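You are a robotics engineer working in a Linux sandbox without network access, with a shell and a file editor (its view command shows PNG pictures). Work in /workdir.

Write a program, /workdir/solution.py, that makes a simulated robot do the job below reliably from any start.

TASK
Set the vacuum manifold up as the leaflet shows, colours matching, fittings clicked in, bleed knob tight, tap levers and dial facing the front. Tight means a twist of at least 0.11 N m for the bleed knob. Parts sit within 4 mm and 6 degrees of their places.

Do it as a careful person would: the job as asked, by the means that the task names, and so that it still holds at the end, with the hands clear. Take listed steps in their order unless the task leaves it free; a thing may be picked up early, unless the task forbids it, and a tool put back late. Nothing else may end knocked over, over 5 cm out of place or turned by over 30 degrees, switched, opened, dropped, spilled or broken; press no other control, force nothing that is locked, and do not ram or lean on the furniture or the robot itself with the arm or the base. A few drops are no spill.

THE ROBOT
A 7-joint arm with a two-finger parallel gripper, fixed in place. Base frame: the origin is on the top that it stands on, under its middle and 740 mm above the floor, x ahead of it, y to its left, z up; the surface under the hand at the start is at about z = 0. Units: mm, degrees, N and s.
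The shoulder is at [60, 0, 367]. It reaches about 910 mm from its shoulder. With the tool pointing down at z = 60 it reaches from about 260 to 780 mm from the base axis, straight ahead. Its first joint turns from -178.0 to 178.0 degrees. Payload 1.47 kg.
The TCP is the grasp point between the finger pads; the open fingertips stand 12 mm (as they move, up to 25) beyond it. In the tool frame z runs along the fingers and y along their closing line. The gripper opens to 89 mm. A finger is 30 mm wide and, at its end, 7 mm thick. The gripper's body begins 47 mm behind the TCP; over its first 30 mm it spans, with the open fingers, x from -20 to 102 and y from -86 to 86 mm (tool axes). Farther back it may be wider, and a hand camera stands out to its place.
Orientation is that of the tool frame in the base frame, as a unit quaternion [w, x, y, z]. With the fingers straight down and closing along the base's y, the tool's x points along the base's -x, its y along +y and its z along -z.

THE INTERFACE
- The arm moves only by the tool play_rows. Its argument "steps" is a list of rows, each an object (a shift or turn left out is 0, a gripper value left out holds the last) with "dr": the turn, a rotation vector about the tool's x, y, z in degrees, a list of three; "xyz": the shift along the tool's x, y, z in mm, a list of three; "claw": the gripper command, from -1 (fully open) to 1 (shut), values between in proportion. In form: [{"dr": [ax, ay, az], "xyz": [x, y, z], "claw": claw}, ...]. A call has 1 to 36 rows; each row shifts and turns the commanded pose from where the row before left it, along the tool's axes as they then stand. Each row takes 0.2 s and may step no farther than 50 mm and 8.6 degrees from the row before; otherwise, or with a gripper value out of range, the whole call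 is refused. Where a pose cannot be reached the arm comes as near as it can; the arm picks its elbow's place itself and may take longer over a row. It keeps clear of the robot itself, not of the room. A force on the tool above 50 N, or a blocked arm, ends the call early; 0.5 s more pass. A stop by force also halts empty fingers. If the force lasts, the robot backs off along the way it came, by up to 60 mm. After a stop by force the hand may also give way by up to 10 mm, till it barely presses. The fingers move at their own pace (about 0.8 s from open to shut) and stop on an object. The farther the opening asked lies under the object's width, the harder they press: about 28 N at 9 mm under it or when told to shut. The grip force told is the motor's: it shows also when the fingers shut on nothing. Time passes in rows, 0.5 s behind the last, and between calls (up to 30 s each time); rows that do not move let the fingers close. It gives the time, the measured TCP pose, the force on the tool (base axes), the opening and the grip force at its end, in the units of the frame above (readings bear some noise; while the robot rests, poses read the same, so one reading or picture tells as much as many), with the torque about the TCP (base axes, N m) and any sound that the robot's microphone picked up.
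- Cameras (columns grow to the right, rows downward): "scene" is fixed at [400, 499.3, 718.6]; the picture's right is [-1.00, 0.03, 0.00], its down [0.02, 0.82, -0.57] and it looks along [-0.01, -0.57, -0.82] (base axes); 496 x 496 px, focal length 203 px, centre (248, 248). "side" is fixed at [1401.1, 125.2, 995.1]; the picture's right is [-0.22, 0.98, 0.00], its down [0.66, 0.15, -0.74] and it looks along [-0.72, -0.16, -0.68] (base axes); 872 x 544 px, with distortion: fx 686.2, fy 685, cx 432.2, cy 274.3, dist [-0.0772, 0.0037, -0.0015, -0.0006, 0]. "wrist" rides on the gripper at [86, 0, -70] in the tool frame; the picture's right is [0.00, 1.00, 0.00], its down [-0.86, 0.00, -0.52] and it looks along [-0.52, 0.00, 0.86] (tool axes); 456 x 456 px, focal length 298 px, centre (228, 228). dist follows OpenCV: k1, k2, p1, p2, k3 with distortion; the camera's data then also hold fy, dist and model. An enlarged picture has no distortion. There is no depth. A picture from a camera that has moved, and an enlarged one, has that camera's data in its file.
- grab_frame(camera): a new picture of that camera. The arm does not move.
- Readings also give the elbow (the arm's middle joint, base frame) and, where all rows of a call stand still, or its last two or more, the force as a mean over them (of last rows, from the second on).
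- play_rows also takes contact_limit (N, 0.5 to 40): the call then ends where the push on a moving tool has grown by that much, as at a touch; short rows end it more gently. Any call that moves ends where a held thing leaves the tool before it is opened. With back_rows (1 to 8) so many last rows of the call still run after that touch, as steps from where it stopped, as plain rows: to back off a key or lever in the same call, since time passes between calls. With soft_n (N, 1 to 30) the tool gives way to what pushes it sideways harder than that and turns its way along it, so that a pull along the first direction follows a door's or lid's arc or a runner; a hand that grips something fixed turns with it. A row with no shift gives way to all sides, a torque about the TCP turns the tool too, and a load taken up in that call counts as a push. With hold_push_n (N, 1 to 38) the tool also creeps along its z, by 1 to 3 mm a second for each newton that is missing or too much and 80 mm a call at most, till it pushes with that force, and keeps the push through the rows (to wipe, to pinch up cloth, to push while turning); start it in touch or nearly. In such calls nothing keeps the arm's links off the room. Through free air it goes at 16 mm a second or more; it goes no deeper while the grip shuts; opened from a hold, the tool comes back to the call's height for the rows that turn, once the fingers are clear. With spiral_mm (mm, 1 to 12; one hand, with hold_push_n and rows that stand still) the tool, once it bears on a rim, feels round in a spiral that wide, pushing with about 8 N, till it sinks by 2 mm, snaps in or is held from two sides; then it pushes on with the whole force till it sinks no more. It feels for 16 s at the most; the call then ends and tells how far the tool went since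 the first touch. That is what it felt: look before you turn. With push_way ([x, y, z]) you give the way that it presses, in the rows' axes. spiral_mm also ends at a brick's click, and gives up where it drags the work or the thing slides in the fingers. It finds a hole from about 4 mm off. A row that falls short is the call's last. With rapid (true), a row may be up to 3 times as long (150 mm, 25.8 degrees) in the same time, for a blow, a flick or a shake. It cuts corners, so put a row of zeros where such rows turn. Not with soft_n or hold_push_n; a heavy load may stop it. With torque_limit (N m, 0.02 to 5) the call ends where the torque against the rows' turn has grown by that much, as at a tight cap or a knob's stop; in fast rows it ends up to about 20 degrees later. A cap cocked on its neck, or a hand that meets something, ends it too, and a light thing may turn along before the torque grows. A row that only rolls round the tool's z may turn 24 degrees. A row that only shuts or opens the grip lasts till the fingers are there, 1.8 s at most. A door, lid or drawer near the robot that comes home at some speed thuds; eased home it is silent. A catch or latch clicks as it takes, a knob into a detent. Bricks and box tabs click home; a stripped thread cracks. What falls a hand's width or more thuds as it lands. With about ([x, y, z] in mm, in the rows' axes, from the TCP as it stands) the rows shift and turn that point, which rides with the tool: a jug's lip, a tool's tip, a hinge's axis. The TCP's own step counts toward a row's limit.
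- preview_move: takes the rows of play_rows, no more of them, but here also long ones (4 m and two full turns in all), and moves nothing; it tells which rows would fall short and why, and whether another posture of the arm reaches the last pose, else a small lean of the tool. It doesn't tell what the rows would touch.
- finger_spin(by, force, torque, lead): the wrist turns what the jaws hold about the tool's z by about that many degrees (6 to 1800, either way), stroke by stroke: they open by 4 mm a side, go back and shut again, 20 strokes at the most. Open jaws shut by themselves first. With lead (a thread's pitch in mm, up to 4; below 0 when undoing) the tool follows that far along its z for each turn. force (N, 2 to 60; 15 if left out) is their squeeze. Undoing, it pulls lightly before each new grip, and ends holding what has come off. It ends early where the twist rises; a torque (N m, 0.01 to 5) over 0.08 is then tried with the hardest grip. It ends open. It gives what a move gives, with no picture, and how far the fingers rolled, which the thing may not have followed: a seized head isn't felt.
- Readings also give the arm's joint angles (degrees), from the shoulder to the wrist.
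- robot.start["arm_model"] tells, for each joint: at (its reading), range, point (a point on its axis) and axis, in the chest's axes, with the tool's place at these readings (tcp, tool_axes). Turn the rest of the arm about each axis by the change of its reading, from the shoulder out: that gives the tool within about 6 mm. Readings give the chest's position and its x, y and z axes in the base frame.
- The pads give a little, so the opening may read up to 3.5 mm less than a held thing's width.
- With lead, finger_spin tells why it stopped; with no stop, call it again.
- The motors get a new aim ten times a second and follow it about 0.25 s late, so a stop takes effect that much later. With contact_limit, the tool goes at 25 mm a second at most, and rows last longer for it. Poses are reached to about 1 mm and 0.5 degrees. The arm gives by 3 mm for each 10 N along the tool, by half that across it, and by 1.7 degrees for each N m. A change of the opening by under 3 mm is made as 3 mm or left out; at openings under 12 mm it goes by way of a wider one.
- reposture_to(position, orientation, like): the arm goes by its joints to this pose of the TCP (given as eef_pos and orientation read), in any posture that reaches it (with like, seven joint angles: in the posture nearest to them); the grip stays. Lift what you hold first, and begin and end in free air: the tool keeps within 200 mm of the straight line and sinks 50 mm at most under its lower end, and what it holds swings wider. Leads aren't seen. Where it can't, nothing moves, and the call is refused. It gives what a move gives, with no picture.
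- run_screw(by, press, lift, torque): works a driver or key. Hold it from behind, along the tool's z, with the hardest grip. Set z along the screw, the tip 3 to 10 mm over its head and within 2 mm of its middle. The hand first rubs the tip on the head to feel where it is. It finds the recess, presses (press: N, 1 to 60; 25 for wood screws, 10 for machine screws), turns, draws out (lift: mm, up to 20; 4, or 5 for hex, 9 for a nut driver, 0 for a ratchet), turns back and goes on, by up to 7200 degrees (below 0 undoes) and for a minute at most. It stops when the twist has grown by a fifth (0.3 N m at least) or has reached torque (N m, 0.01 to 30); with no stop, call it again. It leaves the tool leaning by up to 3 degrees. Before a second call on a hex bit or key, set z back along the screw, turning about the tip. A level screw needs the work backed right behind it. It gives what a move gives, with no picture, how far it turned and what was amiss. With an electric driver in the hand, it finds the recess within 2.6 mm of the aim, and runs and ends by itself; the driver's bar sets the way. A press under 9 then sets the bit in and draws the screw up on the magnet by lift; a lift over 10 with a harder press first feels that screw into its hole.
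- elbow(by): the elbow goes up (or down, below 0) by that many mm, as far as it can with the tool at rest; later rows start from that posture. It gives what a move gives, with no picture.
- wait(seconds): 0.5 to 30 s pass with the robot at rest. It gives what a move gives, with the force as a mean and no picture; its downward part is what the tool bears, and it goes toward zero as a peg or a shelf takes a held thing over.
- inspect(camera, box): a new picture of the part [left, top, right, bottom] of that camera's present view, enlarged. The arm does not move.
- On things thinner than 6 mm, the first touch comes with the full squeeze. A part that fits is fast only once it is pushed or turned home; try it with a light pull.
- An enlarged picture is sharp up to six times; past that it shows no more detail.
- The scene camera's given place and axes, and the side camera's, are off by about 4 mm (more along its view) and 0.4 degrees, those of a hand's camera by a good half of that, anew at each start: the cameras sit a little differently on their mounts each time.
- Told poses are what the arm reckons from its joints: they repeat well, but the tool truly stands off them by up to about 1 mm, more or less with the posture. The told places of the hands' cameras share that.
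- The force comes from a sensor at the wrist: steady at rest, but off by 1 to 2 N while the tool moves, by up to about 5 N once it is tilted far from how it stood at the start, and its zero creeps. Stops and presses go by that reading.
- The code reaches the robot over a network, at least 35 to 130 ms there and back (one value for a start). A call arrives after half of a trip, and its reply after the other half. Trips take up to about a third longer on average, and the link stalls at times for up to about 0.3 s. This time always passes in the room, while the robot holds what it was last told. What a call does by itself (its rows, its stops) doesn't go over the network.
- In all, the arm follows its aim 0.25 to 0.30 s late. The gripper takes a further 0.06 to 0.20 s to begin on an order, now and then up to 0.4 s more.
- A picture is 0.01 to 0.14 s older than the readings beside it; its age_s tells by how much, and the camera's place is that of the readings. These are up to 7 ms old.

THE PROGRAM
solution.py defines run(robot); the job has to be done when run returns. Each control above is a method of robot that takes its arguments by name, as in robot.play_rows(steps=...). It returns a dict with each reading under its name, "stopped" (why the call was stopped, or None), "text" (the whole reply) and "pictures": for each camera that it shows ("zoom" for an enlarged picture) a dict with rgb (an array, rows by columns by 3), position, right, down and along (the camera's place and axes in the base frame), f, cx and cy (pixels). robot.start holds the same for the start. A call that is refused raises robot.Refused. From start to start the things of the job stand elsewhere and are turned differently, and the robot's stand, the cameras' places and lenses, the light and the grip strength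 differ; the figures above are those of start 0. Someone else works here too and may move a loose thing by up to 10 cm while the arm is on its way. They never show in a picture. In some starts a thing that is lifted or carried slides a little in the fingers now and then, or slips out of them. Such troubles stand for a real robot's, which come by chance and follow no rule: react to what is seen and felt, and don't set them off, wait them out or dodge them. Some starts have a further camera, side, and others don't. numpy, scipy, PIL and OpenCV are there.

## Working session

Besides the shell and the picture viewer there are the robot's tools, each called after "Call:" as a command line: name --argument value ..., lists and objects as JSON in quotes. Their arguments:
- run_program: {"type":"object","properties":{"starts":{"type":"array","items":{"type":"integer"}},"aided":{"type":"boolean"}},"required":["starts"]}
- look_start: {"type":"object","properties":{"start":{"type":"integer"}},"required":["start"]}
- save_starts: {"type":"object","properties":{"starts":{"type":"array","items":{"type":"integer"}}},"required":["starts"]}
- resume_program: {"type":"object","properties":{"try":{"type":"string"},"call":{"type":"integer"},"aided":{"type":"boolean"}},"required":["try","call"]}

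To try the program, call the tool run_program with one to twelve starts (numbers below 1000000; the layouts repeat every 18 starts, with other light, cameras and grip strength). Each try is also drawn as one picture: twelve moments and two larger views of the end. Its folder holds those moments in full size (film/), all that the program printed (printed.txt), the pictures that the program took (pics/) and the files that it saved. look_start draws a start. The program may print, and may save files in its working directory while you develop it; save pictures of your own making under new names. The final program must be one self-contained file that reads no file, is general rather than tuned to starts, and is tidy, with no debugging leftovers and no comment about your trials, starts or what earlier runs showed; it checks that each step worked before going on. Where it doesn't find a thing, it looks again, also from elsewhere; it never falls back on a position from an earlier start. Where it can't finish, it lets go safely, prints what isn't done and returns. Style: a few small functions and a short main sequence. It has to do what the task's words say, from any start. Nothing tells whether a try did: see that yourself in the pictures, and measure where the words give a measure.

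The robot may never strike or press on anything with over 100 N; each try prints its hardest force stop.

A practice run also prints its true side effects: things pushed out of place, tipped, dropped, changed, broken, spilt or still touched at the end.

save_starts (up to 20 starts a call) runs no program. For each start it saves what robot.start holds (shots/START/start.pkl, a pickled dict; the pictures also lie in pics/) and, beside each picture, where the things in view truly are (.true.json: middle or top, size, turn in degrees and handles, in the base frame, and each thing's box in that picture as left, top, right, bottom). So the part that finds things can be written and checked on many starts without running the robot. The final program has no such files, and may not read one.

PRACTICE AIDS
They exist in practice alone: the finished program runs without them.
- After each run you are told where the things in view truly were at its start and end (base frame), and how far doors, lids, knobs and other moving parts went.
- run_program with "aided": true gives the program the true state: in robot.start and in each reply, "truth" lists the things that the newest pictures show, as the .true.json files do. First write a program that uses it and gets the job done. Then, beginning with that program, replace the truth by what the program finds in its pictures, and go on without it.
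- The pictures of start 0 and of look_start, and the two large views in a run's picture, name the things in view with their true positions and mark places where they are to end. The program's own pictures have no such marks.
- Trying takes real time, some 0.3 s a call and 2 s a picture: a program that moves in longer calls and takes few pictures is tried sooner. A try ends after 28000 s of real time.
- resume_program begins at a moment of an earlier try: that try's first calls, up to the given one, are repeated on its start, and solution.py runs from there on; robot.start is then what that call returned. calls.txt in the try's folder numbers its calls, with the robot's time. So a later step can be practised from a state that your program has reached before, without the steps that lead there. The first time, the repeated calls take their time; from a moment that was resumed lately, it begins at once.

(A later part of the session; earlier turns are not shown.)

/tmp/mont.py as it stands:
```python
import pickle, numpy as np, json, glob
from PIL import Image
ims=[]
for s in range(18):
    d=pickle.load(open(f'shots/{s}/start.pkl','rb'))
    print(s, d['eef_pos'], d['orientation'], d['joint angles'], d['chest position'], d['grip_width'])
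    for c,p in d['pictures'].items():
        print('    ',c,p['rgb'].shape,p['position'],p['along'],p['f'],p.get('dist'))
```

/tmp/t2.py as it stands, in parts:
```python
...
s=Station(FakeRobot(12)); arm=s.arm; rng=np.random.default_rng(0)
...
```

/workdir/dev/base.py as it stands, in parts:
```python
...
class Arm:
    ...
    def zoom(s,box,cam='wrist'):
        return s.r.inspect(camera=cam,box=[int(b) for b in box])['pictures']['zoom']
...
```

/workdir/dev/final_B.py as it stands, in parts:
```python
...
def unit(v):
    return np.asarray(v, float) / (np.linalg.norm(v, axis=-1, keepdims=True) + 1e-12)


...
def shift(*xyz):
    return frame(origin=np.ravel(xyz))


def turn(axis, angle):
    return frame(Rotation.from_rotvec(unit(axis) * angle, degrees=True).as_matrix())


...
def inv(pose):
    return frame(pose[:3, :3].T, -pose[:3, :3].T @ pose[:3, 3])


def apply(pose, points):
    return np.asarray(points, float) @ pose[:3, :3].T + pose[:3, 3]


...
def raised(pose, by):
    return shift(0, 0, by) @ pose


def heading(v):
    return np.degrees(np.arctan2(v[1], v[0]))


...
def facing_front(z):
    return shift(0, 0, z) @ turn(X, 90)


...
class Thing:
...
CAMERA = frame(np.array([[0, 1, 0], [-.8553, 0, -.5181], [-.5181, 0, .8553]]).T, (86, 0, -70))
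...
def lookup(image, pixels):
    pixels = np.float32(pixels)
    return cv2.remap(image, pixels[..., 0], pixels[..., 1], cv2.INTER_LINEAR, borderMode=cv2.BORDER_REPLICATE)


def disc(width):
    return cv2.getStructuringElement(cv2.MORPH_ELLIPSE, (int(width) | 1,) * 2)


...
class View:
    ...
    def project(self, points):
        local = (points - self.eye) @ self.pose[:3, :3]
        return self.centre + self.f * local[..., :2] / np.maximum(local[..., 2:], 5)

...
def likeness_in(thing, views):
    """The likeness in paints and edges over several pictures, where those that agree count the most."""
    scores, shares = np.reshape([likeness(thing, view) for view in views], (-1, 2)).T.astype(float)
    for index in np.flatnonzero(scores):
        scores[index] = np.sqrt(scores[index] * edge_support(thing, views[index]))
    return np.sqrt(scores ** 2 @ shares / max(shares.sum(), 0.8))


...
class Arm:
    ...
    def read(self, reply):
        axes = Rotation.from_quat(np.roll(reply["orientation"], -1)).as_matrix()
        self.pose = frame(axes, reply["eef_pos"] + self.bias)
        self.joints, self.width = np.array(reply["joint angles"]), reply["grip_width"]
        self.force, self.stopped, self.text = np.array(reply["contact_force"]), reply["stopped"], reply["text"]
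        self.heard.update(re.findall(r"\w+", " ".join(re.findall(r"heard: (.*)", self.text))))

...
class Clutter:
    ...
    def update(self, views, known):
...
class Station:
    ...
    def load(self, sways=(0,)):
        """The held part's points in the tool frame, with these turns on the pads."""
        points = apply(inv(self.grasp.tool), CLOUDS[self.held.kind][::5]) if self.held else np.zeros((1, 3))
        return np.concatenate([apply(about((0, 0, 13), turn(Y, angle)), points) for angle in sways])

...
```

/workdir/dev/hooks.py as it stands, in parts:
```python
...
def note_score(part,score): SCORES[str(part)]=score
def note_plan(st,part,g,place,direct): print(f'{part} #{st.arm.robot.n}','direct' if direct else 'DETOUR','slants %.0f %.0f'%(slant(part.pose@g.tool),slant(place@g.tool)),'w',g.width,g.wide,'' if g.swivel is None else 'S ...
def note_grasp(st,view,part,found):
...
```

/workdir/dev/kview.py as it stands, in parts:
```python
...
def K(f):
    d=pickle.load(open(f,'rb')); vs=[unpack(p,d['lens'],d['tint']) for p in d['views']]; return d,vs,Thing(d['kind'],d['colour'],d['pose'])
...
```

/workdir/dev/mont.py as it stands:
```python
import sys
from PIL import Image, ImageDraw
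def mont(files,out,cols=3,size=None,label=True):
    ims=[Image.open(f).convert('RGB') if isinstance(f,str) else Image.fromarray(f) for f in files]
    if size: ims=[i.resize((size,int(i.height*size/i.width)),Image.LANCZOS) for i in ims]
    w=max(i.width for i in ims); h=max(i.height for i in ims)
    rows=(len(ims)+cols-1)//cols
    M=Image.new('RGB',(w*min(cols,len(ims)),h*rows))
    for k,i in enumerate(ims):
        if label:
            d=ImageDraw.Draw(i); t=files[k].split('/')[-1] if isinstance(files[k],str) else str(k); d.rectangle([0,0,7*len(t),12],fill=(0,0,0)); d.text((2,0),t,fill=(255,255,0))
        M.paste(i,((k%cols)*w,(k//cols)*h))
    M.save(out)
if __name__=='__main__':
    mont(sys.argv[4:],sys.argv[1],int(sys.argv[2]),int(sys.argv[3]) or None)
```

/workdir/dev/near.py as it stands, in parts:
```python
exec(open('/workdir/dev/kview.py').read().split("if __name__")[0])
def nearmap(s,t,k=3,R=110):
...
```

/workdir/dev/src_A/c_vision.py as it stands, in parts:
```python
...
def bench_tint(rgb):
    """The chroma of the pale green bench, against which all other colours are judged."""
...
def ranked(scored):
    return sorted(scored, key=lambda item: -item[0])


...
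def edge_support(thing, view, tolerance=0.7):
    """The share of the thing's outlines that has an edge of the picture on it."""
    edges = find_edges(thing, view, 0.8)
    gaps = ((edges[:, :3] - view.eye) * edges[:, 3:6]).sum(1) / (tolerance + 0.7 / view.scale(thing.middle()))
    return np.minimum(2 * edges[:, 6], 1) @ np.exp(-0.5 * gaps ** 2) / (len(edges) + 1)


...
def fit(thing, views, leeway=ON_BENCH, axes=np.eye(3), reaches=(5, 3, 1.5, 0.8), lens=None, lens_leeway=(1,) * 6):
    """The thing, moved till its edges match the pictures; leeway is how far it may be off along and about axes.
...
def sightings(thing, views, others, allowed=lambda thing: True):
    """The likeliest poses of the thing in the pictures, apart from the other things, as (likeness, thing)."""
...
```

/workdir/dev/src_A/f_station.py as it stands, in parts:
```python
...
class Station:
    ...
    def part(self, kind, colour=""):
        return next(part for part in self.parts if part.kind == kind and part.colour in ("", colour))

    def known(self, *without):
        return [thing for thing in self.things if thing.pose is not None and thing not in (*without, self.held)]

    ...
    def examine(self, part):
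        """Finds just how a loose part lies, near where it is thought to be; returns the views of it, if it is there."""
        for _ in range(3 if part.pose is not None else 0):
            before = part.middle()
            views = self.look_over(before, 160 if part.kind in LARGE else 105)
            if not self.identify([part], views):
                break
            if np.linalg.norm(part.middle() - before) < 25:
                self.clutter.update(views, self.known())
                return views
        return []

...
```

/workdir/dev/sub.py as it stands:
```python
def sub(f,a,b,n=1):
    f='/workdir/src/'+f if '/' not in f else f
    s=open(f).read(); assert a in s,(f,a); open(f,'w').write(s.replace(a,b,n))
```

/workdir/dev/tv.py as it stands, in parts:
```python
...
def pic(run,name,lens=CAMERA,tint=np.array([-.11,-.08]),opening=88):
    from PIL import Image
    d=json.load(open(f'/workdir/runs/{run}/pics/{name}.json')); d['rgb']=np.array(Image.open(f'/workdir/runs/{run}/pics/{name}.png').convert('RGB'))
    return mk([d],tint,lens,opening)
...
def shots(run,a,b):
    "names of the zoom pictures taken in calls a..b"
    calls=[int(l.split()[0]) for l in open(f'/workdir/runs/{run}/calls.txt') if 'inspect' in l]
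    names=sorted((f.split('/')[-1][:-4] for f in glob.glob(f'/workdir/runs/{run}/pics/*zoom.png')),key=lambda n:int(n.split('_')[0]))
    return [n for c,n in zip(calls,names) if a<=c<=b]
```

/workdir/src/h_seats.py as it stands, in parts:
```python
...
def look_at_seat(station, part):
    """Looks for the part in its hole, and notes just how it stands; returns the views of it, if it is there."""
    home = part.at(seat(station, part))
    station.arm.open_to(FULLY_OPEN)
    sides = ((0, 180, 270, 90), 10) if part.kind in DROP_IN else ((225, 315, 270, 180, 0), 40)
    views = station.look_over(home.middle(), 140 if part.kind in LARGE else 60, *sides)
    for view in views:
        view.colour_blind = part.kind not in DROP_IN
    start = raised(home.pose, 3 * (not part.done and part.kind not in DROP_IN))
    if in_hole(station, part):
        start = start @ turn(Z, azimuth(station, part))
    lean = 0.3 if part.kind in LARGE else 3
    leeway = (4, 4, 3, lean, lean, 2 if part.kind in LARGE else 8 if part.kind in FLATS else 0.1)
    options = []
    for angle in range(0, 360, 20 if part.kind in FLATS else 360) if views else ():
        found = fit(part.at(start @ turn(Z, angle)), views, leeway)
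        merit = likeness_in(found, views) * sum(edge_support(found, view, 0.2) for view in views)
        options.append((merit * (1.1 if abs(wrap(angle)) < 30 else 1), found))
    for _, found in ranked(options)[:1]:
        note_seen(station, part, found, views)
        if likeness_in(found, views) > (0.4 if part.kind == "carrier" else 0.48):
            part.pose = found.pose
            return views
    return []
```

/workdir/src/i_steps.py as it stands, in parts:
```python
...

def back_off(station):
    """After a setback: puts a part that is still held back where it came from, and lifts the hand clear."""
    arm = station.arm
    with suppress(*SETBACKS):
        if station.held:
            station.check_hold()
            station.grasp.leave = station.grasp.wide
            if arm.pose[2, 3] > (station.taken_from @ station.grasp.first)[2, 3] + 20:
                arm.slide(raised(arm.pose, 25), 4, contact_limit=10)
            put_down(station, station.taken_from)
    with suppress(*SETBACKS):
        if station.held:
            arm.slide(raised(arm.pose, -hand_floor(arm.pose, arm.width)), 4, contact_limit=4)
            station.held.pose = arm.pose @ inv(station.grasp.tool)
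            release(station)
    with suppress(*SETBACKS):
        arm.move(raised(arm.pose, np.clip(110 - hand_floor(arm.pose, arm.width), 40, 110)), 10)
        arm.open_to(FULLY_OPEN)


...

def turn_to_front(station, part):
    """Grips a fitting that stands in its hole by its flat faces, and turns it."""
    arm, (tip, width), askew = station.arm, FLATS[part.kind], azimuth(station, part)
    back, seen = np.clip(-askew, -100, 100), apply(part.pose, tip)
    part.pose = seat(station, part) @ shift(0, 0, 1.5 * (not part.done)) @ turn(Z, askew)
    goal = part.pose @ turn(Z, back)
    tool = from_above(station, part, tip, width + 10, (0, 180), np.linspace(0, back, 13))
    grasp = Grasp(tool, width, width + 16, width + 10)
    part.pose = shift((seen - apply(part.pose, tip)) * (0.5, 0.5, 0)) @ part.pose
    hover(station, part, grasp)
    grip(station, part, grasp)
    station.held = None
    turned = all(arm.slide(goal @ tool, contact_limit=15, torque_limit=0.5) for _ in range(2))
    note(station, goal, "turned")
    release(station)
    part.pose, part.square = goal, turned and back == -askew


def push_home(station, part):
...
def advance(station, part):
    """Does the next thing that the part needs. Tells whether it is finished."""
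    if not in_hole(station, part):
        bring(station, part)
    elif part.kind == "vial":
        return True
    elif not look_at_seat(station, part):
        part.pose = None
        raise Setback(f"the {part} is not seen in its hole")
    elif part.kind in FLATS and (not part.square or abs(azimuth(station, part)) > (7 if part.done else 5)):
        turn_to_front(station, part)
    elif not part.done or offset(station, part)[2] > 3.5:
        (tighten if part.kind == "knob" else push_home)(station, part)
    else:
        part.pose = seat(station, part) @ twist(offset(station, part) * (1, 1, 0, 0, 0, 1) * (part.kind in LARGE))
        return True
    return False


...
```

View /tmp/m2.png

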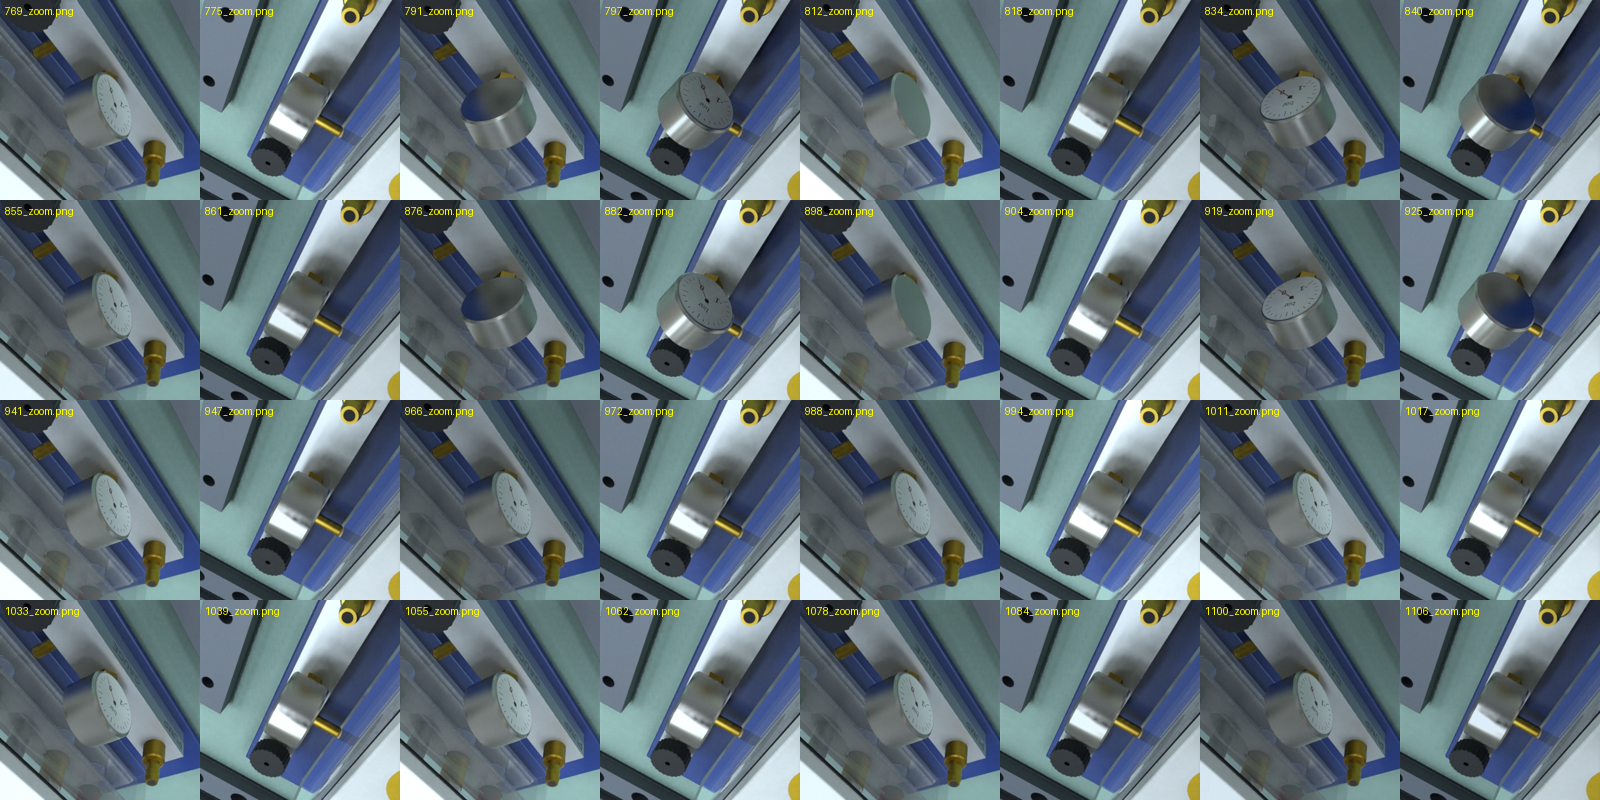

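```bash
cd /workdir && sed -n 1,258p src/c_vision.py
```

```text
# ---------------------------------------------------------------- pictures

MATCH = 50
BY_FINGER, BY_PLATE = 1, 2


def ramp(value, low, high):
    return np.clip((value - low) / (high - low), 0, 1)


def chroma(rgb):
    return np.log((rgb[..., [0, 2]] + 6) / (rgb[..., [1]] + 6))


def bench_tint(rgb):
    """The chroma of the pale green bench, against which all other colours are judged."""
    pixels = rgb.reshape(-1, 3).astype(np.float32)
    tints = chroma(pixels[pixels[:, 1] > 90])
    greenness = -tints.sum(1)
    likely = tints[(greenness > 0.14) & (greenness < 0.45) & (np.abs(tints).max(1) < 0.35)]
    return np.median(likely, axis=0) if len(likely) > 0.05 * len(pixels) else None


def levelled(rgb, tint):
    """The picture with its brightness scaled so that the bench is at 170."""
    rgb = rgb.astype(np.float32)
    bench = rgb[..., 1][(np.abs(chroma(rgb) - tint).max(-1) < 0.05) & (rgb[..., 1] > 60)]
    return rgb * (np.clip(170 / np.median(bench), 0.7, 1.6) if bench.size > 0.01 * rgb.size else 1)


def surround(light, scale):
    """The brightness with every dark spot filled in that is under 50 mm long, given the pixels per mm."""
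    small = cv2.resize(light, None, fx=0.5 / scale, fy=0.5 / scale, interpolation=cv2.INTER_AREA)
    filled = []
    for angle in range(0, 180, 10):
        end = np.round(12 * turn(Z, angle)[:2, 0]).astype(int)
        line = cv2.line(np.zeros((25, 25), np.uint8), (12 - end).tolist(), (12 + end).tolist(), 1)
        filled.append(cv2.erode(cv2.dilate(small, line | line[::-1, ::-1]), line | line[::-1, ::-1]))
    return cv2.resize(cv2.erode(np.min(filled, axis=0), np.ones((3, 3))), light.shape[::-1])


def paint_maps(rgb, tint, scale):
    """For each paint, how well each pixel matches it, in whole numbers from 0 to MATCH."""
    smooth = cv2.GaussianBlur(rgb, (0, 0), 0.7)
    a, b = np.moveaxis(chroma(smooth) - np.float32(tint), -1, 0)
    light = smooth.max(-1) / 170
    lit = ramp(light, 0.15, 0.25)
    maps = {"red": ramp(a, 0.35, 0.6) * ramp(b, -0.55, -0.35) * lit,
            "yellow": ramp(-b, 0.12, 0.35) * ramp(a, 0.02, 0.14) * ramp(a + 0.6 * b, 0.45, 0.25) * lit,
            "green": ramp(-a, 0.12, 0.28) * ramp(b, 0.1, 0) * lit,
            "blue": ramp(b, 0.17, 0.3) * lit}
    plain = 1 - np.maximum.reduce(list(maps.values()))
    grey = plain * ramp(a, 0.05, 0.11)
    maps.update(metal=grey * ramp(light, 0.3, 0.45), white=grey * ramp(light, 0.6, 0.9),
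                black=plain * ramp(light, 0.66, 0.48), hole=ramp(light, 1.25, 0.5),
                spot=plain * ramp(light / (surround(light, scale) + 0.01), 0.95, 0.8) * ramp(a, 0.02, 0.07),
                dark=np.maximum(grey, plain * ramp(light, 0.4, 0.3)) * np.clip(-5 * np.log(light + 0.1), 0, 5),
                clear=plain, bench=plain * ramp(a, 0.11, 0.05) * ramp(light, 0.2, 0.3))
    maps.update(sheet=1 - maps["bench"], mirror=np.maximum(maps["metal"], 0.35), glass=plain * ramp(a, 0.01, 0.06))
    return {paint: np.uint8(MATCH * match + 0.5) for paint, match in maps.items()}


def lookup(image, pixels):
    pixels = np.float32(pixels)
    return cv2.remap(image, pixels[..., 0], pixels[..., 1], cv2.INTER_LINEAR, borderMode=cv2.BORDER_REPLICATE)


def disc(width):
    return cv2.getStructuringElement(cv2.MORPH_ELLIPSE, (int(width) | 1,) * 2)


def fill(image, outline, value):
    cv2.fillConvexPoly(image, np.int32(np.round(np.clip(outline, -5000, 5000) * 16)), value, shift=4)


class View:
    """A picture of the wrist camera, with the place it was taken from."""

    def __init__(self, rgb, f, centre, tool, lens, opening, tint):
        self.rgb, self.f, self.centre = rgb, f, np.asarray(centre) - 0.5
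        self.tool, self.opening, self.size = tool, opening, rgb.shape[:2]
        self.set_lens(lens)
        self.colour_blind = False
        self.paints = paint_maps(rgb, tint, max(0.5, f / self.eye[2]))
        self.hidden = np.zeros(self.size, np.uint8)
        self.hide(CLOUDS["plate"], BY_PLATE)
        for (xs, ys, zs), side in itertools.product(hand_boxes(opening)[:4], (1, -1)):
            finger = block("any", xs + (-1, 1), side * (ys + (0, 1)), zs + (0, 1))
            self.hide(apply(tool, finger.rings.reshape(-1, 3)), BY_FINGER)

    def hide(self, points, by):
        pixels = self.project(points[(points - self.eye) @ self.pose[:3, 2] > 20])
        if len(pixels) > 2:
            fill(self.hidden, cv2.convexHull(np.float32(pixels)), by)

    def match(self, paint, pixels):
        return np.float32(lookup(self.paints[paint], pixels)) / MATCH

    def set_lens(self, lens):
        self.pose = self.tool @ lens
        self.eye = self.pose[:3, 3]

    def project(self, points):
        local = (points - self.eye) @ self.pose[:3, :3]
        return self.centre + self.f * local[..., :2] / np.maximum(local[..., 2:], 5)

    def rays(self, pixels):
        flat = (np.asarray(pixels, float) - self.centre) / self.f
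        return flat @ self.pose[:3, :2].T + self.pose[:3, 2]

    def at_height(self, pixels, z):
        rays = self.rays(pixels)
        return self.eye + rays * (z - self.eye[2]) / np.minimum(rays[..., 2:], -0.05)

    def scale(self, point):
        """Pixels per mm at a point."""
        return self.f / max((point - self.eye) @ self.pose[:3, 2], 5)

    def shows(self, points, margin=2):
        pixels = self.project(points)
        inside = ((pixels > margin) & (pixels < np.array(self.size[::-1]) - margin - 1)).all(-1)
        u, v = np.where(inside[:, None], pixels, 0).round().astype(int).T
        between_fingers = np.abs((points - self.tool[:3, 3]) @ self.tool[:3, 1]) < self.opening / 2 + 2
        return inside & np.choose(self.hidden[v, u], (True, between_fingers, points[:, 2] > PLATE_TOP))


def draw(thing, view):
    """The thing's solids as seen: (paint, outline in the picture, the same in space), the farthest first."""
    drawn = []
    for solid in SHAPES[thing.kind]:
        if solid.paint != "glass" or thing.pose[2, 2] < 0.5:
            points = apply(thing.pose, solid.rings.reshape(-1, 3))
            pixels = view.project(points)
            hull = cv2.convexHull(np.float32(pixels), returnPoints=False)[:, 0]
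            order = (solid.layer, -np.linalg.norm(points.mean(0) - view.eye))
            drawn.append((order, thing.paint(solid.paint), pixels[hull], points[hull]))
    return [item[1:] for item in sorted(drawn, key=lambda item: item[0])]


def silhouettes(things, view):
    mask = np.zeros(view.size, np.uint8)
    for thing in things:
        for _, outline, _ in draw(thing, view):
            fill(mask, outline, 1)
    return mask


def likeness(thing, view):
    """How well the picture bears out the thing at its pose, from 0 to 1, and what share of the thing it shows."""
    drawn = draw(thing, view)
    shown = view.shows(np.concatenate([points for _, _, points in drawn])).mean()
    if shown < 0.3:
        return 0, 0
    rim = max(2, int(2.5 * view.scale(thing.pose[:3, 3])))
    pixels = np.concatenate([outline for _, outline, _ in drawn])
    low = np.maximum(pixels.min(0).astype(int) - rim - 1, 0)
    high = np.minimum(pixels.max(0).astype(int) + rim + 2, view.size[::-1])
    crop = np.s_[low[1]:high[1], low[0]:high[0]]
    paints = ["", *dict.fromkeys(paint for paint, _, _ in drawn)]
    labels = np.zeros((high - low)[::-1], np.uint8)
    for paint, outline, _ in drawn:
        fill(labels, outline - low, paints.index(paint))
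    clear = (view.hidden[crop] == 0) | (np.linalg.norm(thing.middle() - view.tool[:3, 3]) < 45)
    scores, weights = [], []
    for index, paint in enumerate(paints):
        area = (labels == index) & clear
        if paint in ("", "any", "clear", "shiny", "hole") or area.sum() < 12:
            continue
        match = view.paints[paint][crop] / MATCH
        score = np.minimum(match[area], 1).mean()
        if paint == thing.paint(SIGNS.get(thing.kind, [""])[0]):
            around = (cv2.dilate(np.uint8(area), np.ones((2 * rim + 1,) * 2)) > 0) & ~area & clear
            around &= ~np.isin(paints, ("any", "clear"))[labels]
            score -= 0.7 * match[around].sum() / max(around.sum(), 1)
        scores.append(max(score, 0.05))
        weights.append(area.sum() ** 0.25)
    return (np.exp(np.average(np.log(scores), weights=weights)), shown) if scores else (0, 0)


def ranked(scored):
    return sorted(scored, key=lambda item: -item[0])


def likeness_in(thing, views):
    """The likeness in paints and edges over several pictures, where those that agree count the most."""
    scores, shares = np.reshape([likeness(thing, view) for view in views], (-1, 2)).T.astype(float)
    for index in np.flatnonzero(scores):
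        scores[index] = np.sqrt(scores[index] * edge_support(thing, views[index]))
    return np.sqrt(scores ** 2 @ shares / max(shares.sum(), 0.8))


def outline_samples(thing, view):
    """Points on the thing's visible paint borders: in space, in the picture, outward normals, paints within."""
    drawn = draw(thing, view)
    labels = np.zeros(view.size, np.float32)
    for index, (_, outline, _) in enumerate(drawn):
        fill(labels, outline, index + 1)
    paints = np.array([""] + [paint for paint, _, _ in drawn])
    for index, (paint, outline, points) in enumerate(drawn):
        sides = np.roll(outline, -1, 0) - outline
        lengths = np.linalg.norm(sides, axis=1)
        ends = np.r_[0, np.cumsum(lengths)]
        if paint == "any" or ends[-1] < 10:
            continue
        at = np.arange(1, ends[-1], max(2.5, ends[-1] / 110))
        side = np.searchsorted(ends, at) - 1
        share = ((at - ends[side]) / lengths[side])[:, None]
        spots = points[side] * (1 - share) + np.roll(points, -1, 0)[side] * share
        pixels = view.project(spots)
        normals = unit(sides[side][:, ::-1] * (1, -1))
        normals *= np.sign(((pixels - outline.mean(0)) * normals).sum(1))[:, None]
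        within, beyond = (labels[tuple(np.clip(pixels + k * normals, 0, np.array(view.size[::-1]) - 1)
                                       .round().astype(int).T[::-1])].astype(int) for k in (-2, 2))
        keep = (within == index + 1) & (paints[beyond] != paint) & (beyond <= index) & view.shows(spots, 4)
        keep &= (paint != "clear") | (beyond > 0)
        if keep.any():
            yield spots[keep], pixels[keep], normals[keep], paint


def find_edges(thing, view, reach):
    """Points of the thing, and for each the plane through the camera in which its edge is seen, with a weight."""
    if not view.shows(thing.cloud()[::20]).any():
        return np.zeros((0, 7))
    scale = view.scale(thing.middle())
    steps = np.arange(-int(reach * scale) - 7, int(reach * scale) + 7.1, 0.5)
    found = [np.zeros((0, 7))]
    for spots, pixels, normals, paint in outline_samples(thing, view):
        line = pixels[:, None] + steps[:, None] * normals[:, None]
        drop = (np.full(line.shape[:2], 0.3) if paint == "shiny" else
                -gaussian_filter1d(view.match(paint, line), 4, axis=1, order=1) * 10)
        colours = lookup(view.rgb, line)
        if view.colour_blind:
            drop, colours = np.maximum(drop, 0.35), 26 * np.sqrt(colours)
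        slope = np.linalg.norm(gaussian_filter1d(colours, 1.6, axis=1, order=1), axis=2)
        nearness = np.exp(-0.5 * (steps / (reach * scale + 1.5)) ** 2)
        peaks = (slope >= np.roll(slope, 1, 1)) & (slope >= np.roll(slope, -1, 1))
        merit = peaks * np.maximum(drop, 0) * np.sqrt(slope) * nearness
        rows, best = np.arange(len(line)), merit[:, 1:-1].argmax(1) + 1
        before, top, after = (slope[rows, best + k] for k in (-1, 0, 1))
        offset = steps[best] + 0.25 * np.clip((after - before) / (2 * top - before - after + 1e-6), -1, 1)
        edge = pixels + offset[:, None] * normals
        planes = unit(np.cross(view.rays(edge), view.rays(edge + normals[:, ::-1] * (1, -1))))
        weight = ramp(drop[rows, best], 0.1, 0.5) * ramp(top, 1, 4) * (np.abs(offset) < reach * scale + 2.5)
        found.append(np.c_[spots, planes, weight])
    return np.concatenate(found)


def edge_support(thing, view, tolerance=0.7):
    """The share of the thing's outlines that has an edge of the picture on it."""
    edges = find_edges(thing, view, 0.8)
    gaps = ((edges[:, :3] - view.eye) * edges[:, 3:6]).sum(1) / (tolerance + 0.7 / view.scale(thing.middle()))
    return np.minimum(2 * edges[:, 6], 1) @ np.exp(-0.5 * gaps ** 2) / (len(edges) + 1)


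ON_BENCH = (10, 10, 0.05, 0.02, 0.02, 15)
```

```bash
cd /workdir && sed -n 317,392p src/c_vision.py; cat dev/kview.py; ls runs/*/k*_gauge.pkl | sed 's/.*k[0-9]*_//' | sort | uniq -c
```

```text
def patches(thing, view, known):
    """Middle and long direction, in the picture, of each patch that could be the thing's telltale one."""
    paint, _, (least, most), _ = SIGNS[thing.kind]
    mask = np.uint8((view.paints[thing.paint(paint)] > MATCH / 2) & (known == 0) & (view.hidden == 0))
    scale = view.f / view.eye[2]
    if paint == "spot":
        mask = np.uint8(cv2.blur(np.float32(mask), (int(22 * scale) + 1,) * 2) > 0.3)
    elif paint == "white":
        mask = cv2.morphologyEx(cv2.medianBlur(mask, 5), cv2.MORPH_OPEN, disc(4 * scale))
    elif thing.kind == "tap":
        mask = cv2.morphologyEx(mask, cv2.MORPH_CLOSE, disc(10 * scale))
    for contour in cv2.findContours(mask, cv2.RETR_EXTERNAL, cv2.CHAIN_APPROX_NONE)[0]:
        if len(contour) > 11:
            flat = np.float32(view.at_height(contour[:, 0], 20)[:, :2])
            moments = cv2.moments(cv2.convexHull(flat))
            if least < moments["m00"] < most:
                middle = np.array([moments["m10"] / moments["m00"], moments["m01"] / moments["m00"], 20])
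                yield view.project(middle), heading((moments["mu20"] - moments["mu02"], 2 * moments["mu11"])) / 2


def guesses(thing, view, known):
    """Poses in which the thing would account for a patch in the picture."""
    sign = SIGNS[thing.kind][1]
    for pixel, direction in patches(thing, view, known):
        for rest in thing.rests():
            upright = thing.at(rest).upright()
            if thing.kind in (*ROUND, "carrier") and upright:
                count = 1
            elif thing.kind in ("lid", "gauge", "knob") or (thing.kind == "tap" and upright):
                count = 60 if thing.kind == "lid" else 18
            else:
                count = 2
            spot = view.at_height(pixel, apply(rest, sign)[2])
            turned = [turn(Z, direction + k * 360 / count) @ rest for k in range(count)]
            slides = range(-48, 49, 12) if thing.kind == "carrier" else [0]
            yield [shift(spot - apply(pose, sign)) @ pose @ shift(x, 0, 0) for pose in turned for x in slides]


def resting_fit(thing, views, reaches=(5, 3, 1.5, 0.8)):
    """Fits a thing that rests somewhere; one that lies on its side may also have rolled, or be propped up."""
    if thing.upright():
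        return fit(thing, views, reaches=reaches)
    axes = turn(Z, heading(thing.pose[:3, 2]))[:3, :3]
    roll = 15 if thing.kind == "tap" else 0.02
    if len(views) > 1:
        propped = fit(thing, views, (10, 10, 3, roll, 6, 15), axes, reaches)
        if abs(propped.pose[2, 2] - thing.pose[2, 2]) > 0.07:
            thing = propped.set_on(thing.level() - 0.5)
    rolled = fit(thing, views, (10, 10, 0.05, roll, 0.05, 15), axes, reaches).pose
    return thing.at(raised(rolled, (thing.pose - rolled)[2, 3]))


def alike(thing, other):
    change = untwist(inv(thing.pose) @ other.pose)
    return np.abs(change / (4, 4, 4, 15, 15, 360 if thing.kind in ROUND else 15)).max() < 1


def sightings(thing, views, others, allowed=lambda thing: True):
    """The likeliest poses of the thing in the pictures, apart from the other things, as (likeness, thing)."""
    found = []
    for view in views:
        for poses in guesses(thing, view, silhouettes(others, view)):
            options = [thing.at(pose) for pose in poses]
            if allowed(options[0]):
                judges = views if len(views) < 3 else [view]
                for _, option in ranked((sum(likeness(o, v)[0] for v in judges), o) for o in options)[:2]:
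                    option = resting_fit(option, judges, (5, 2.5))
                    found.append((likeness_in(option, judges), option))
    distinct = []
    for score, option in ranked(found):
        if score > 0.3 and not any(alike(option, other) for other in distinct):
            distinct.append(option)
    fitted = [resting_fit(option, views) for option in distinct[:10] + [thing] * (thing.pose is not None)]
    return ranked((likeness_in(option, views), option) for option in fitted)
exec(open('/workdir/dev/tv.py').read())
def K(f):
    d=pickle.load(open(f,'rb')); vs=[unpack(p,d['lens'],d['tint']) for p in d['views']]; return d,vs,Thing(d['kind'],d['colour'],d['pose'])
if __name__=='__main__':
    ims=[]
    for f in sys.argv[2:]:
        d,vs,t=K(f)
        for v in vs:
            im=overlay(v,[t]); im=cv2.resize(im,(456,456),interpolation=cv2.INTER_AREA); cv2.putText(im,f.split('start')[1][:-4],(30,12),0,.45,(255,255,0),1); ims.append(im)
    mont(ims,'/tmp/m.png',int(sys.argv[1]),None if int(sys.argv[1])<4 else 380)
     86 held_gauge.pkl
     67 hover_gauge.pkl
    197 seen_gauge.pkl
```

```bash
cd /workdir && cat dev/tv.py | head -30; cat > /tmp/marks.py <<'P'
__name__='x'
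exec(open('/workdir/dev/kview.py').read().split("if __name__")[0])
import glob
def patch(view,face):
    grid=np.stack(np.meshgrid(*[np.linspace(-10,10,41)]*2,0),-1)[:,:,0]
    light=lookup(view.rgb,view.project(apply(face,grid))).mean(-1)+5
    return light,1-light/cv2.morphologyEx(light,cv2.MORPH_CLOSE,disc(11))
rows=[]
for f in sorted(glob.glob('/workdir/runs/0[34]*/k*seen_gauge.pkl')):
    d,vs,t=K(f)
    lik=likeness_in(t,vs)
    if lik<0.45: continue
    for v in vs:
        for side in (0,180):
            face=t.pose@turn(Z,side)@facing_front(40)@shift(0,0,11)
            c=unit(v.eye-face[:3,3])@face[:3,2]
            if c>0.1:
                l,m=patch(v,face); rows.append((side,c,m.max(),np.percentile(m,97),m.mean(),f[14:].split('_seen')[0],l))
pickle.dump(rows,open('/tmp/marks.pkl','wb'))
for side in (0,180):
  for lo,hi in ((.1,.2),(.2,.3),(.3,1)):
    r=np.array([x[2:5] for x in rows if x[0]==side and lo<x[1]<=hi])
    if len(r): print(side,lo,len(r),[np.percentile(r[:,k],(0,2,10,50,90,98,100)).round(3).tolist() for k in (0,1)])
P
OMP_NUM_THREADS=1 python3 -u /tmp/marks.py
```

```text
import sys,pickle,glob,json,time
for f in sorted(glob.glob('/workdir/src/*.py')): exec(compile(open(f).read(),f,'exec'))
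exec(open('/workdir/dev/hooks.py').read())
sys.path.insert(0,'/workdir/dev')
from mont import mont
TRUTH=json.load(open('/workdir/dev/truth.json'))
def mk(tiles,tint,lens=CAMERA,opening=88.8):
    p=tiles[0]; tool=frame(np.stack([p['right'],p['down'],p['along']],1),p['position'])@inv(CAMERA)
    t=[levelled(q['rgb'],tint) for q in tiles]
    rgb=t[0] if len(t)==1 else np.concatenate([np.concatenate(t[:2],1),np.concatenate(t[2:],1)])
    return View(rgb,p['f'],(p['cx'],p['cy']),tool,lens,opening,tint)
def unpack(p,lens,tint): return View(p[0].astype(np.float32),p[1],p[2],p[3],lens,p[4],tint)
NAMES={'carrier':'vial carrier','lid':'manifold lid','nipple':'brass hose nipple','gauge':'small dial gauge'}
def truth_err(s,t):
    n=NAMES.get(t.kind,str(t)); T=TRUTH[str(int(s)%18)]
    if n not in T: return None
    return t.middle()-T[n]['centre']
class FakeRobot:
    def __init__(s,n): s.start=pickle.load(open(f'/workdir/shots/{int(n)%18}/start.pkl','rb'))
def pic(run,name,lens=CAMERA,tint=np.array([-.11,-.08]),opening=88):
    from PIL import Image
    d=json.load(open(f'/workdir/runs/{run}/pics/{name}.json')); d['rgb']=np.array(Image.open(f'/workdir/runs/{run}/pics/{name}.png').convert('RGB'))
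    return mk([d],tint,lens,opening)
def state(run,pat):
    d=pickle.load(open(sorted(glob.glob(f'/workdir/runs/{run}/state_*{pat}*.pkl'))[0],'rb')); s=Station(FakeRobot(run.split('start')[1])); s.lens,s.tint=d['lens'],d['tint']
    for t,a,b in zip(s.things,d['poses'],d['done']): t.pose,t.done=a,b
    if d['held'] is not None: s.held,s.grasp=s.things[d['held']],Grasp(**d['grasp'])
    s.n=d['n']; return s
def rectify(view,T,xr,yr,k=8,grid=5):
    "picture on the x-y plane of frame T"
0 0.1 1 [[0.544, 0.544, 0.544, 0.544, 0.544, 0.544, 0.544], [0.271, 0.271, 0.271, 0.271, 0.271, 0.271, 0.271]]
0 0.3 209 [[0.067, 0.695, 0.712, 0.789, 0.886, 0.949, 0.969], [0.035, 0.29, 0.335, 0.46, 0.613, 0.708, 0.818]]
180 0.1 11 [[0.038, 0.042, 0.06, 0.157, 0.216, 0.235, 0.24], [0.025, 0.027, 0.035, 0.066, 0.114, 0.155, 0.165]]
180 0.2 5 [[0.115, 0.116, 0.123, 0.16, 0.177, 0.182, 0.183], [0.056, 0.056, 0.057, 0.061, 0.079, 0.081, 0.081]]
180 0.3 40 [[0.029, 0.033, 0.048, 0.08, 0.166, 0.3, 0.597], [0.019, 0.02, 0.027, 0.045, 0.076, 0.158, 0.308]]
```

```bash
cd /workdir && cat > /tmp/m3.py <<'P'
import pickle,numpy as np,cv2
rows=pickle.load(open('/tmp/marks.pkl','rb'))
a=sorted([r for r in rows if r[0]==0],key=lambda r:r[2])[:10]; b=sorted([r for r in rows if r[0]==180],key=lambda r:-r[2])[:10]
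m=np.zeros((320,1600,3),np.uint8)
for j,g in enumerate((a,b)):
    for i,r in enumerate(g):
        im=cv2.cvtColor(cv2.resize(np.uint8(np.clip(r[6],0,255)),(160,160),interpolation=cv2.INTER_CUBIC),cv2.COLOR_GRAY2BGR)
        cv2.putText(im,'%.2f c%.2f'%(r[2],r[1]),(2,12),0,.4,(0,0,255),1); cv2.putText(im,r[5],(2,155),0,.4,(0,0,255),1); m[160*j:160*j+160,160*i:160*i+160]=im
cv2.imwrite('/tmp/m2.png',m)
P
python3 /tmp/m3.py
```

```text
(no output)
```

View /tmp/m2.png

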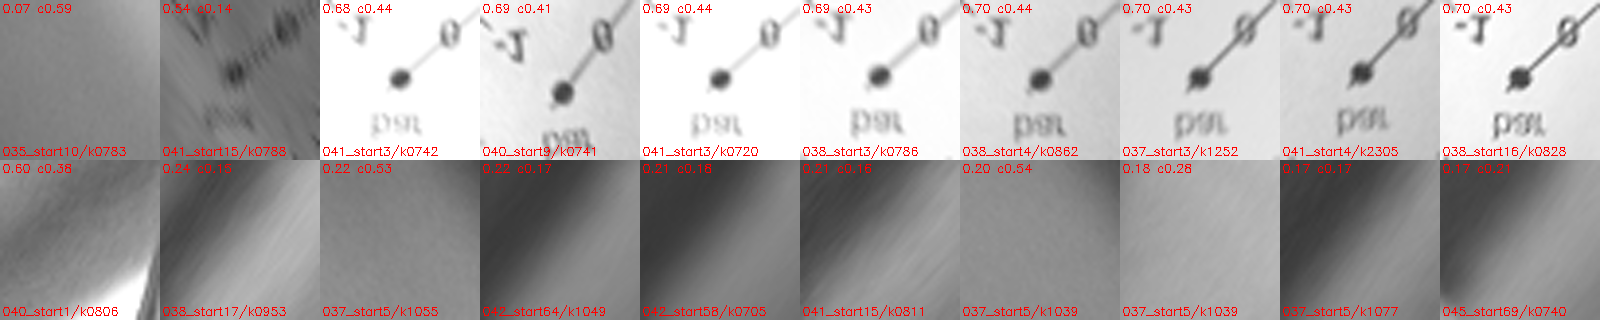

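```bash
cd /workdir && rm -rf dev/src_B && cp -r src dev/src_B && python3 - <<'P'
exec(open('dev/sub.py').read())
sub('src/c_vision.py','''def alike(thing, other):
''','''def right_way_round(thing, views):
    """The thing's pose, turned about if it is the gauge seen back to front: only its dial has a dark hub."""
    sight, view = max(((unit(apply(inv(thing.pose), view.eye) - (0, 0, 40))[1], view) for view in views),
                      key=lambda option: abs(option[0]))
    if thing.kind != "gauge" or abs(sight) < 0.25:
        return thing.pose
    face = np.stack(np.meshgrid(np.linspace(-10, 10, 41), np.copysign(11, sight), np.linspace(30, 50, 41)), -1)[0]
    light = lookup(view.rgb, view.project(apply(thing.pose, face))).mean(-1) + 5
    hub = (light / cv2.morphologyEx(light, cv2.MORPH_CLOSE, disc(11)))[10:-10, 10:-10].min() < 0.7
    return thing.pose @ turn(Z, 180 * (hub == (sight > 0)))


def alike(thing, other):
''')
sub('src/f_station.py','''                self.clutter.update(views, self.known())
                return views
''','''                part.pose = right_way_round(part, views)
                self.clutter.update(views, self.known())
                return views
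''')
sub('src/h_seats.py','''            part.pose = found.pose
            return views
''','''            part.pose = right_way_round(found, views)
            return views
''')
sub('src/i_steps.py','''    """Grips a fitting that stands in its hole by its flat faces, and turns it."""
''','''    """Grips a fitting that stands in its hole by its flat faces, and turns it. Tells whether it went along."""
''')
sub('src/i_steps.py','''    part.pose, part.square = goal, turned and back == -askew
''','''    part.pose, part.square = goal, turned and back == -askew
    return turned
''')
sub('src/i_steps.py','''    """Does the next thing that the part needs. Tells whether it is finished."""
''','''    """Does the next thing that the part needs. Tells whether it is finished, or fast and not to be forced."""
''')
sub('src/i_steps.py','''        turn_to_front(station, part)
    elif''','''        return not turn_to_front(station, part) and part.done
    elif''')
sub('src/i_steps.py','''    back_off(station)
    print("Not done''','''    back_off(station)
    to_do += [f"turning the {part} to the front" for part in station.parts if part.done and not part.square]
    print("Not done''')
P
cat > /tmp/marks2.py <<'P'
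__name__='x'
exec(open('/workdir/dev/kview.py').read().split("if __name__")[0])
import os
def hubof(thing,views):
    sight, view = max(((unit(apply(inv(thing.pose), view.eye) - (0, 0, 40))[1], view) for view in views), key=lambda option: abs(option[0]))
    face = np.stack(np.meshgrid(np.linspace(-10, 10, 41), np.copysign(11, sight), np.linspace(30, 50, 41)), -1)[0]
    light = lookup(view.rgb, view.project(apply(thing.pose, face))).mean(-1) + 5
    return sight,(light / cv2.morphologyEx(light, cv2.MORPH_CLOSE, disc(11)))[10:-10, 10:-10].min(),light
rows=[]
for f in sorted(glob.glob('/workdir/runs/0[34]*/k*seen_gauge.pkl')):
    d,vs,t=K(f)
    if likeness_in(t,vs)>0.45: rows.append(('seat',f[14:].split('_seen')[0],*hubof(t,vs),not np.allclose(right_way_round(t,vs),t.pose)))
for f in sorted(glob.glob('/workdir/runs/0[34]*/k*hover_gauge.pkl')):
    d,vs,t=K(f); run=f.split('/')[3]; n=int(f.split('/k')[1][:4])
    calls=[int(l.split()[0]) for l in open(f'/workdir/runs/{run}/calls.txt') if 'inspect' in l]
    pics=sorted((os.path.basename(p)[:-4] for p in glob.glob(f'/workdir/runs/{run}/pics/*zoom.png')),key=lambda s:int(s.split('_')[0]))
    if len(calls)!=len(pics) or n not in calls: continue
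    i=calls.index(n); ws=[pic(run,p,d['lens'],d['tint']) for p in pics[i-2:i]]
    if likeness_in(t,ws)>0.45: rows.append(('bench',f[14:].split('_hover')[0],*hubof(t,ws),not np.allclose(right_way_round(t,ws),t.pose),hubof(t,vs)[1]))
for kind in ('seat','bench'):
    r=[x for x in rows if x[0]==kind]; h=np.sort([x[3] for x in r if abs(x[2])>.25])
    print(kind,len(r),'no sight',[(x[1],round(x[2],2)) for x in r if abs(x[2])<=.25]); print('  dial',h[h<.7][-8:].round(2),len(h[h<.7]),'back',h[h>=.7][:8].round(2),len(h[h>=.7]))
    print('  flipped',[(x[1],round(x[2],2),round(float(x[3]),2))+tuple(np.round(x[6:],2)) for x in r if x[5]])
print('disagree with hover',[(x[1],x[3],x[6]) for x in rows if x[0]=='bench' and (x[3]<.7)!=(x[6]<.7)])
P
OMP_NUM_THREADS=1 python3 -u /tmp/marks2.py
```

```text
seat 170 no sight []
  dial [0.29 0.29 0.29 0.3  0.3  0.31 0.31 0.32] 129 back [0.83 0.87 0.89 0.9  0.9  0.91 0.91 0.92] 41
  flipped [('035_start10/k0783', np.float64(-0.63), 0.95)]
bench 48 no sight [('041_start12/k0794', np.float64(-0.05))]
  dial [] 0 back [0.8  0.81 0.83 0.86 0.86 0.92 0.93 0.94] 47
  flipped []
disagree with hover [('038_start16/k0756', np.float32(0.98809296), np.float32(0.6623226))]
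```

```bash
cd /workdir && sed -i 's/\[10:-10, 10:-10\].min() < 0.7$/[10:-10, 10:-10].min() < 0.6/' src/c_vision.py && cat > /tmp/t87.py <<'P'
exec(open('/tmp/marks2.py').read().split('rows=[]')[0])
from PIL import Image
run='053_start87'
tint=bench_tint(np.array(Image.open(f'/workdir/runs/{run}/pics/007_zoom.png').convert('RGB')))
seatp=shift(350.5,267.5,23)
for a,b in ((704,710),(726,732),(748,754),(769,775),(791,797),(812,818),(855,861),(941,947),(1100,1106)):
    vs=[pic(run,f'{n}_zoom',CAMERA,tint) for n in (a,b)]
    for v in vs: v.colour_blind=True
    o=[]
    for ang in range(0,360,20):
        f=fit(Thing('gauge',pose=raised(seatp,2)@turn(Z,ang)),vs,(4,4,3,3,3,8)); o.append((likeness_in(f,vs)*sum(edge_support(f,v,.2) for v in vs),f))
    f=ranked(o)[0][1]; print(a,'by paints %.0f'%heading(f.pose[:3,0]),'lik %.2f'%likeness_in(f,vs),'by hub %.0f'%heading(right_way_round(f,vs)[:3,0]),np.round(hubof(f,vs)[:2],2))
vs=[pic(run,f'{n}_zoom',CAMERA,tint) for n in (664,669)]
for sc,f in sightings(Thing('gauge'),vs,[])[:3]: print('bench %.2f'%sc,'front z by paints %.1f'%-f.pose[2,1],'by hub %.1f'%-right_way_round(f,vs)[2,1],np.round(hubof(f,vs)[:2],2))
P
OMP_NUM_THREADS=1 python3 -u /tmp/t87.py
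```

```text
704 by paints -141 lik 0.48 by hub -141 [0.65 0.96]
726 by paints 178 lik 0.42 by hub 178 [0.5  0.96]
748 by paints 76 lik 0.60 by hub 76 [0.65 0.94]
769 by paints 174 lik 0.52 by hub -6 [0.45 0.32]
791 by paints -103 lik 0.59 by hub -103 [-0.65  0.43]
812 by paints 178 lik 0.42 by hub 178 [0.51 0.96]
855 by paints 66 lik 0.51 by hub 66 [0.63 0.94]
941 by paints -115 lik 0.48 by hub 65 [-0.65  0.96]
1100 by paints 167 lik 0.50 by hub 167 [0.36 0.67]
bench 0.64 front z by paints -1.0 by hub -1.0 [0.96 0.99]
bench 0.62 front z by paints -1.0 by hub -1.0 [0.97 0.99]
bench 0.60 front z by paints 1.0 by hub -1.0 [-0.97  0.98]
```

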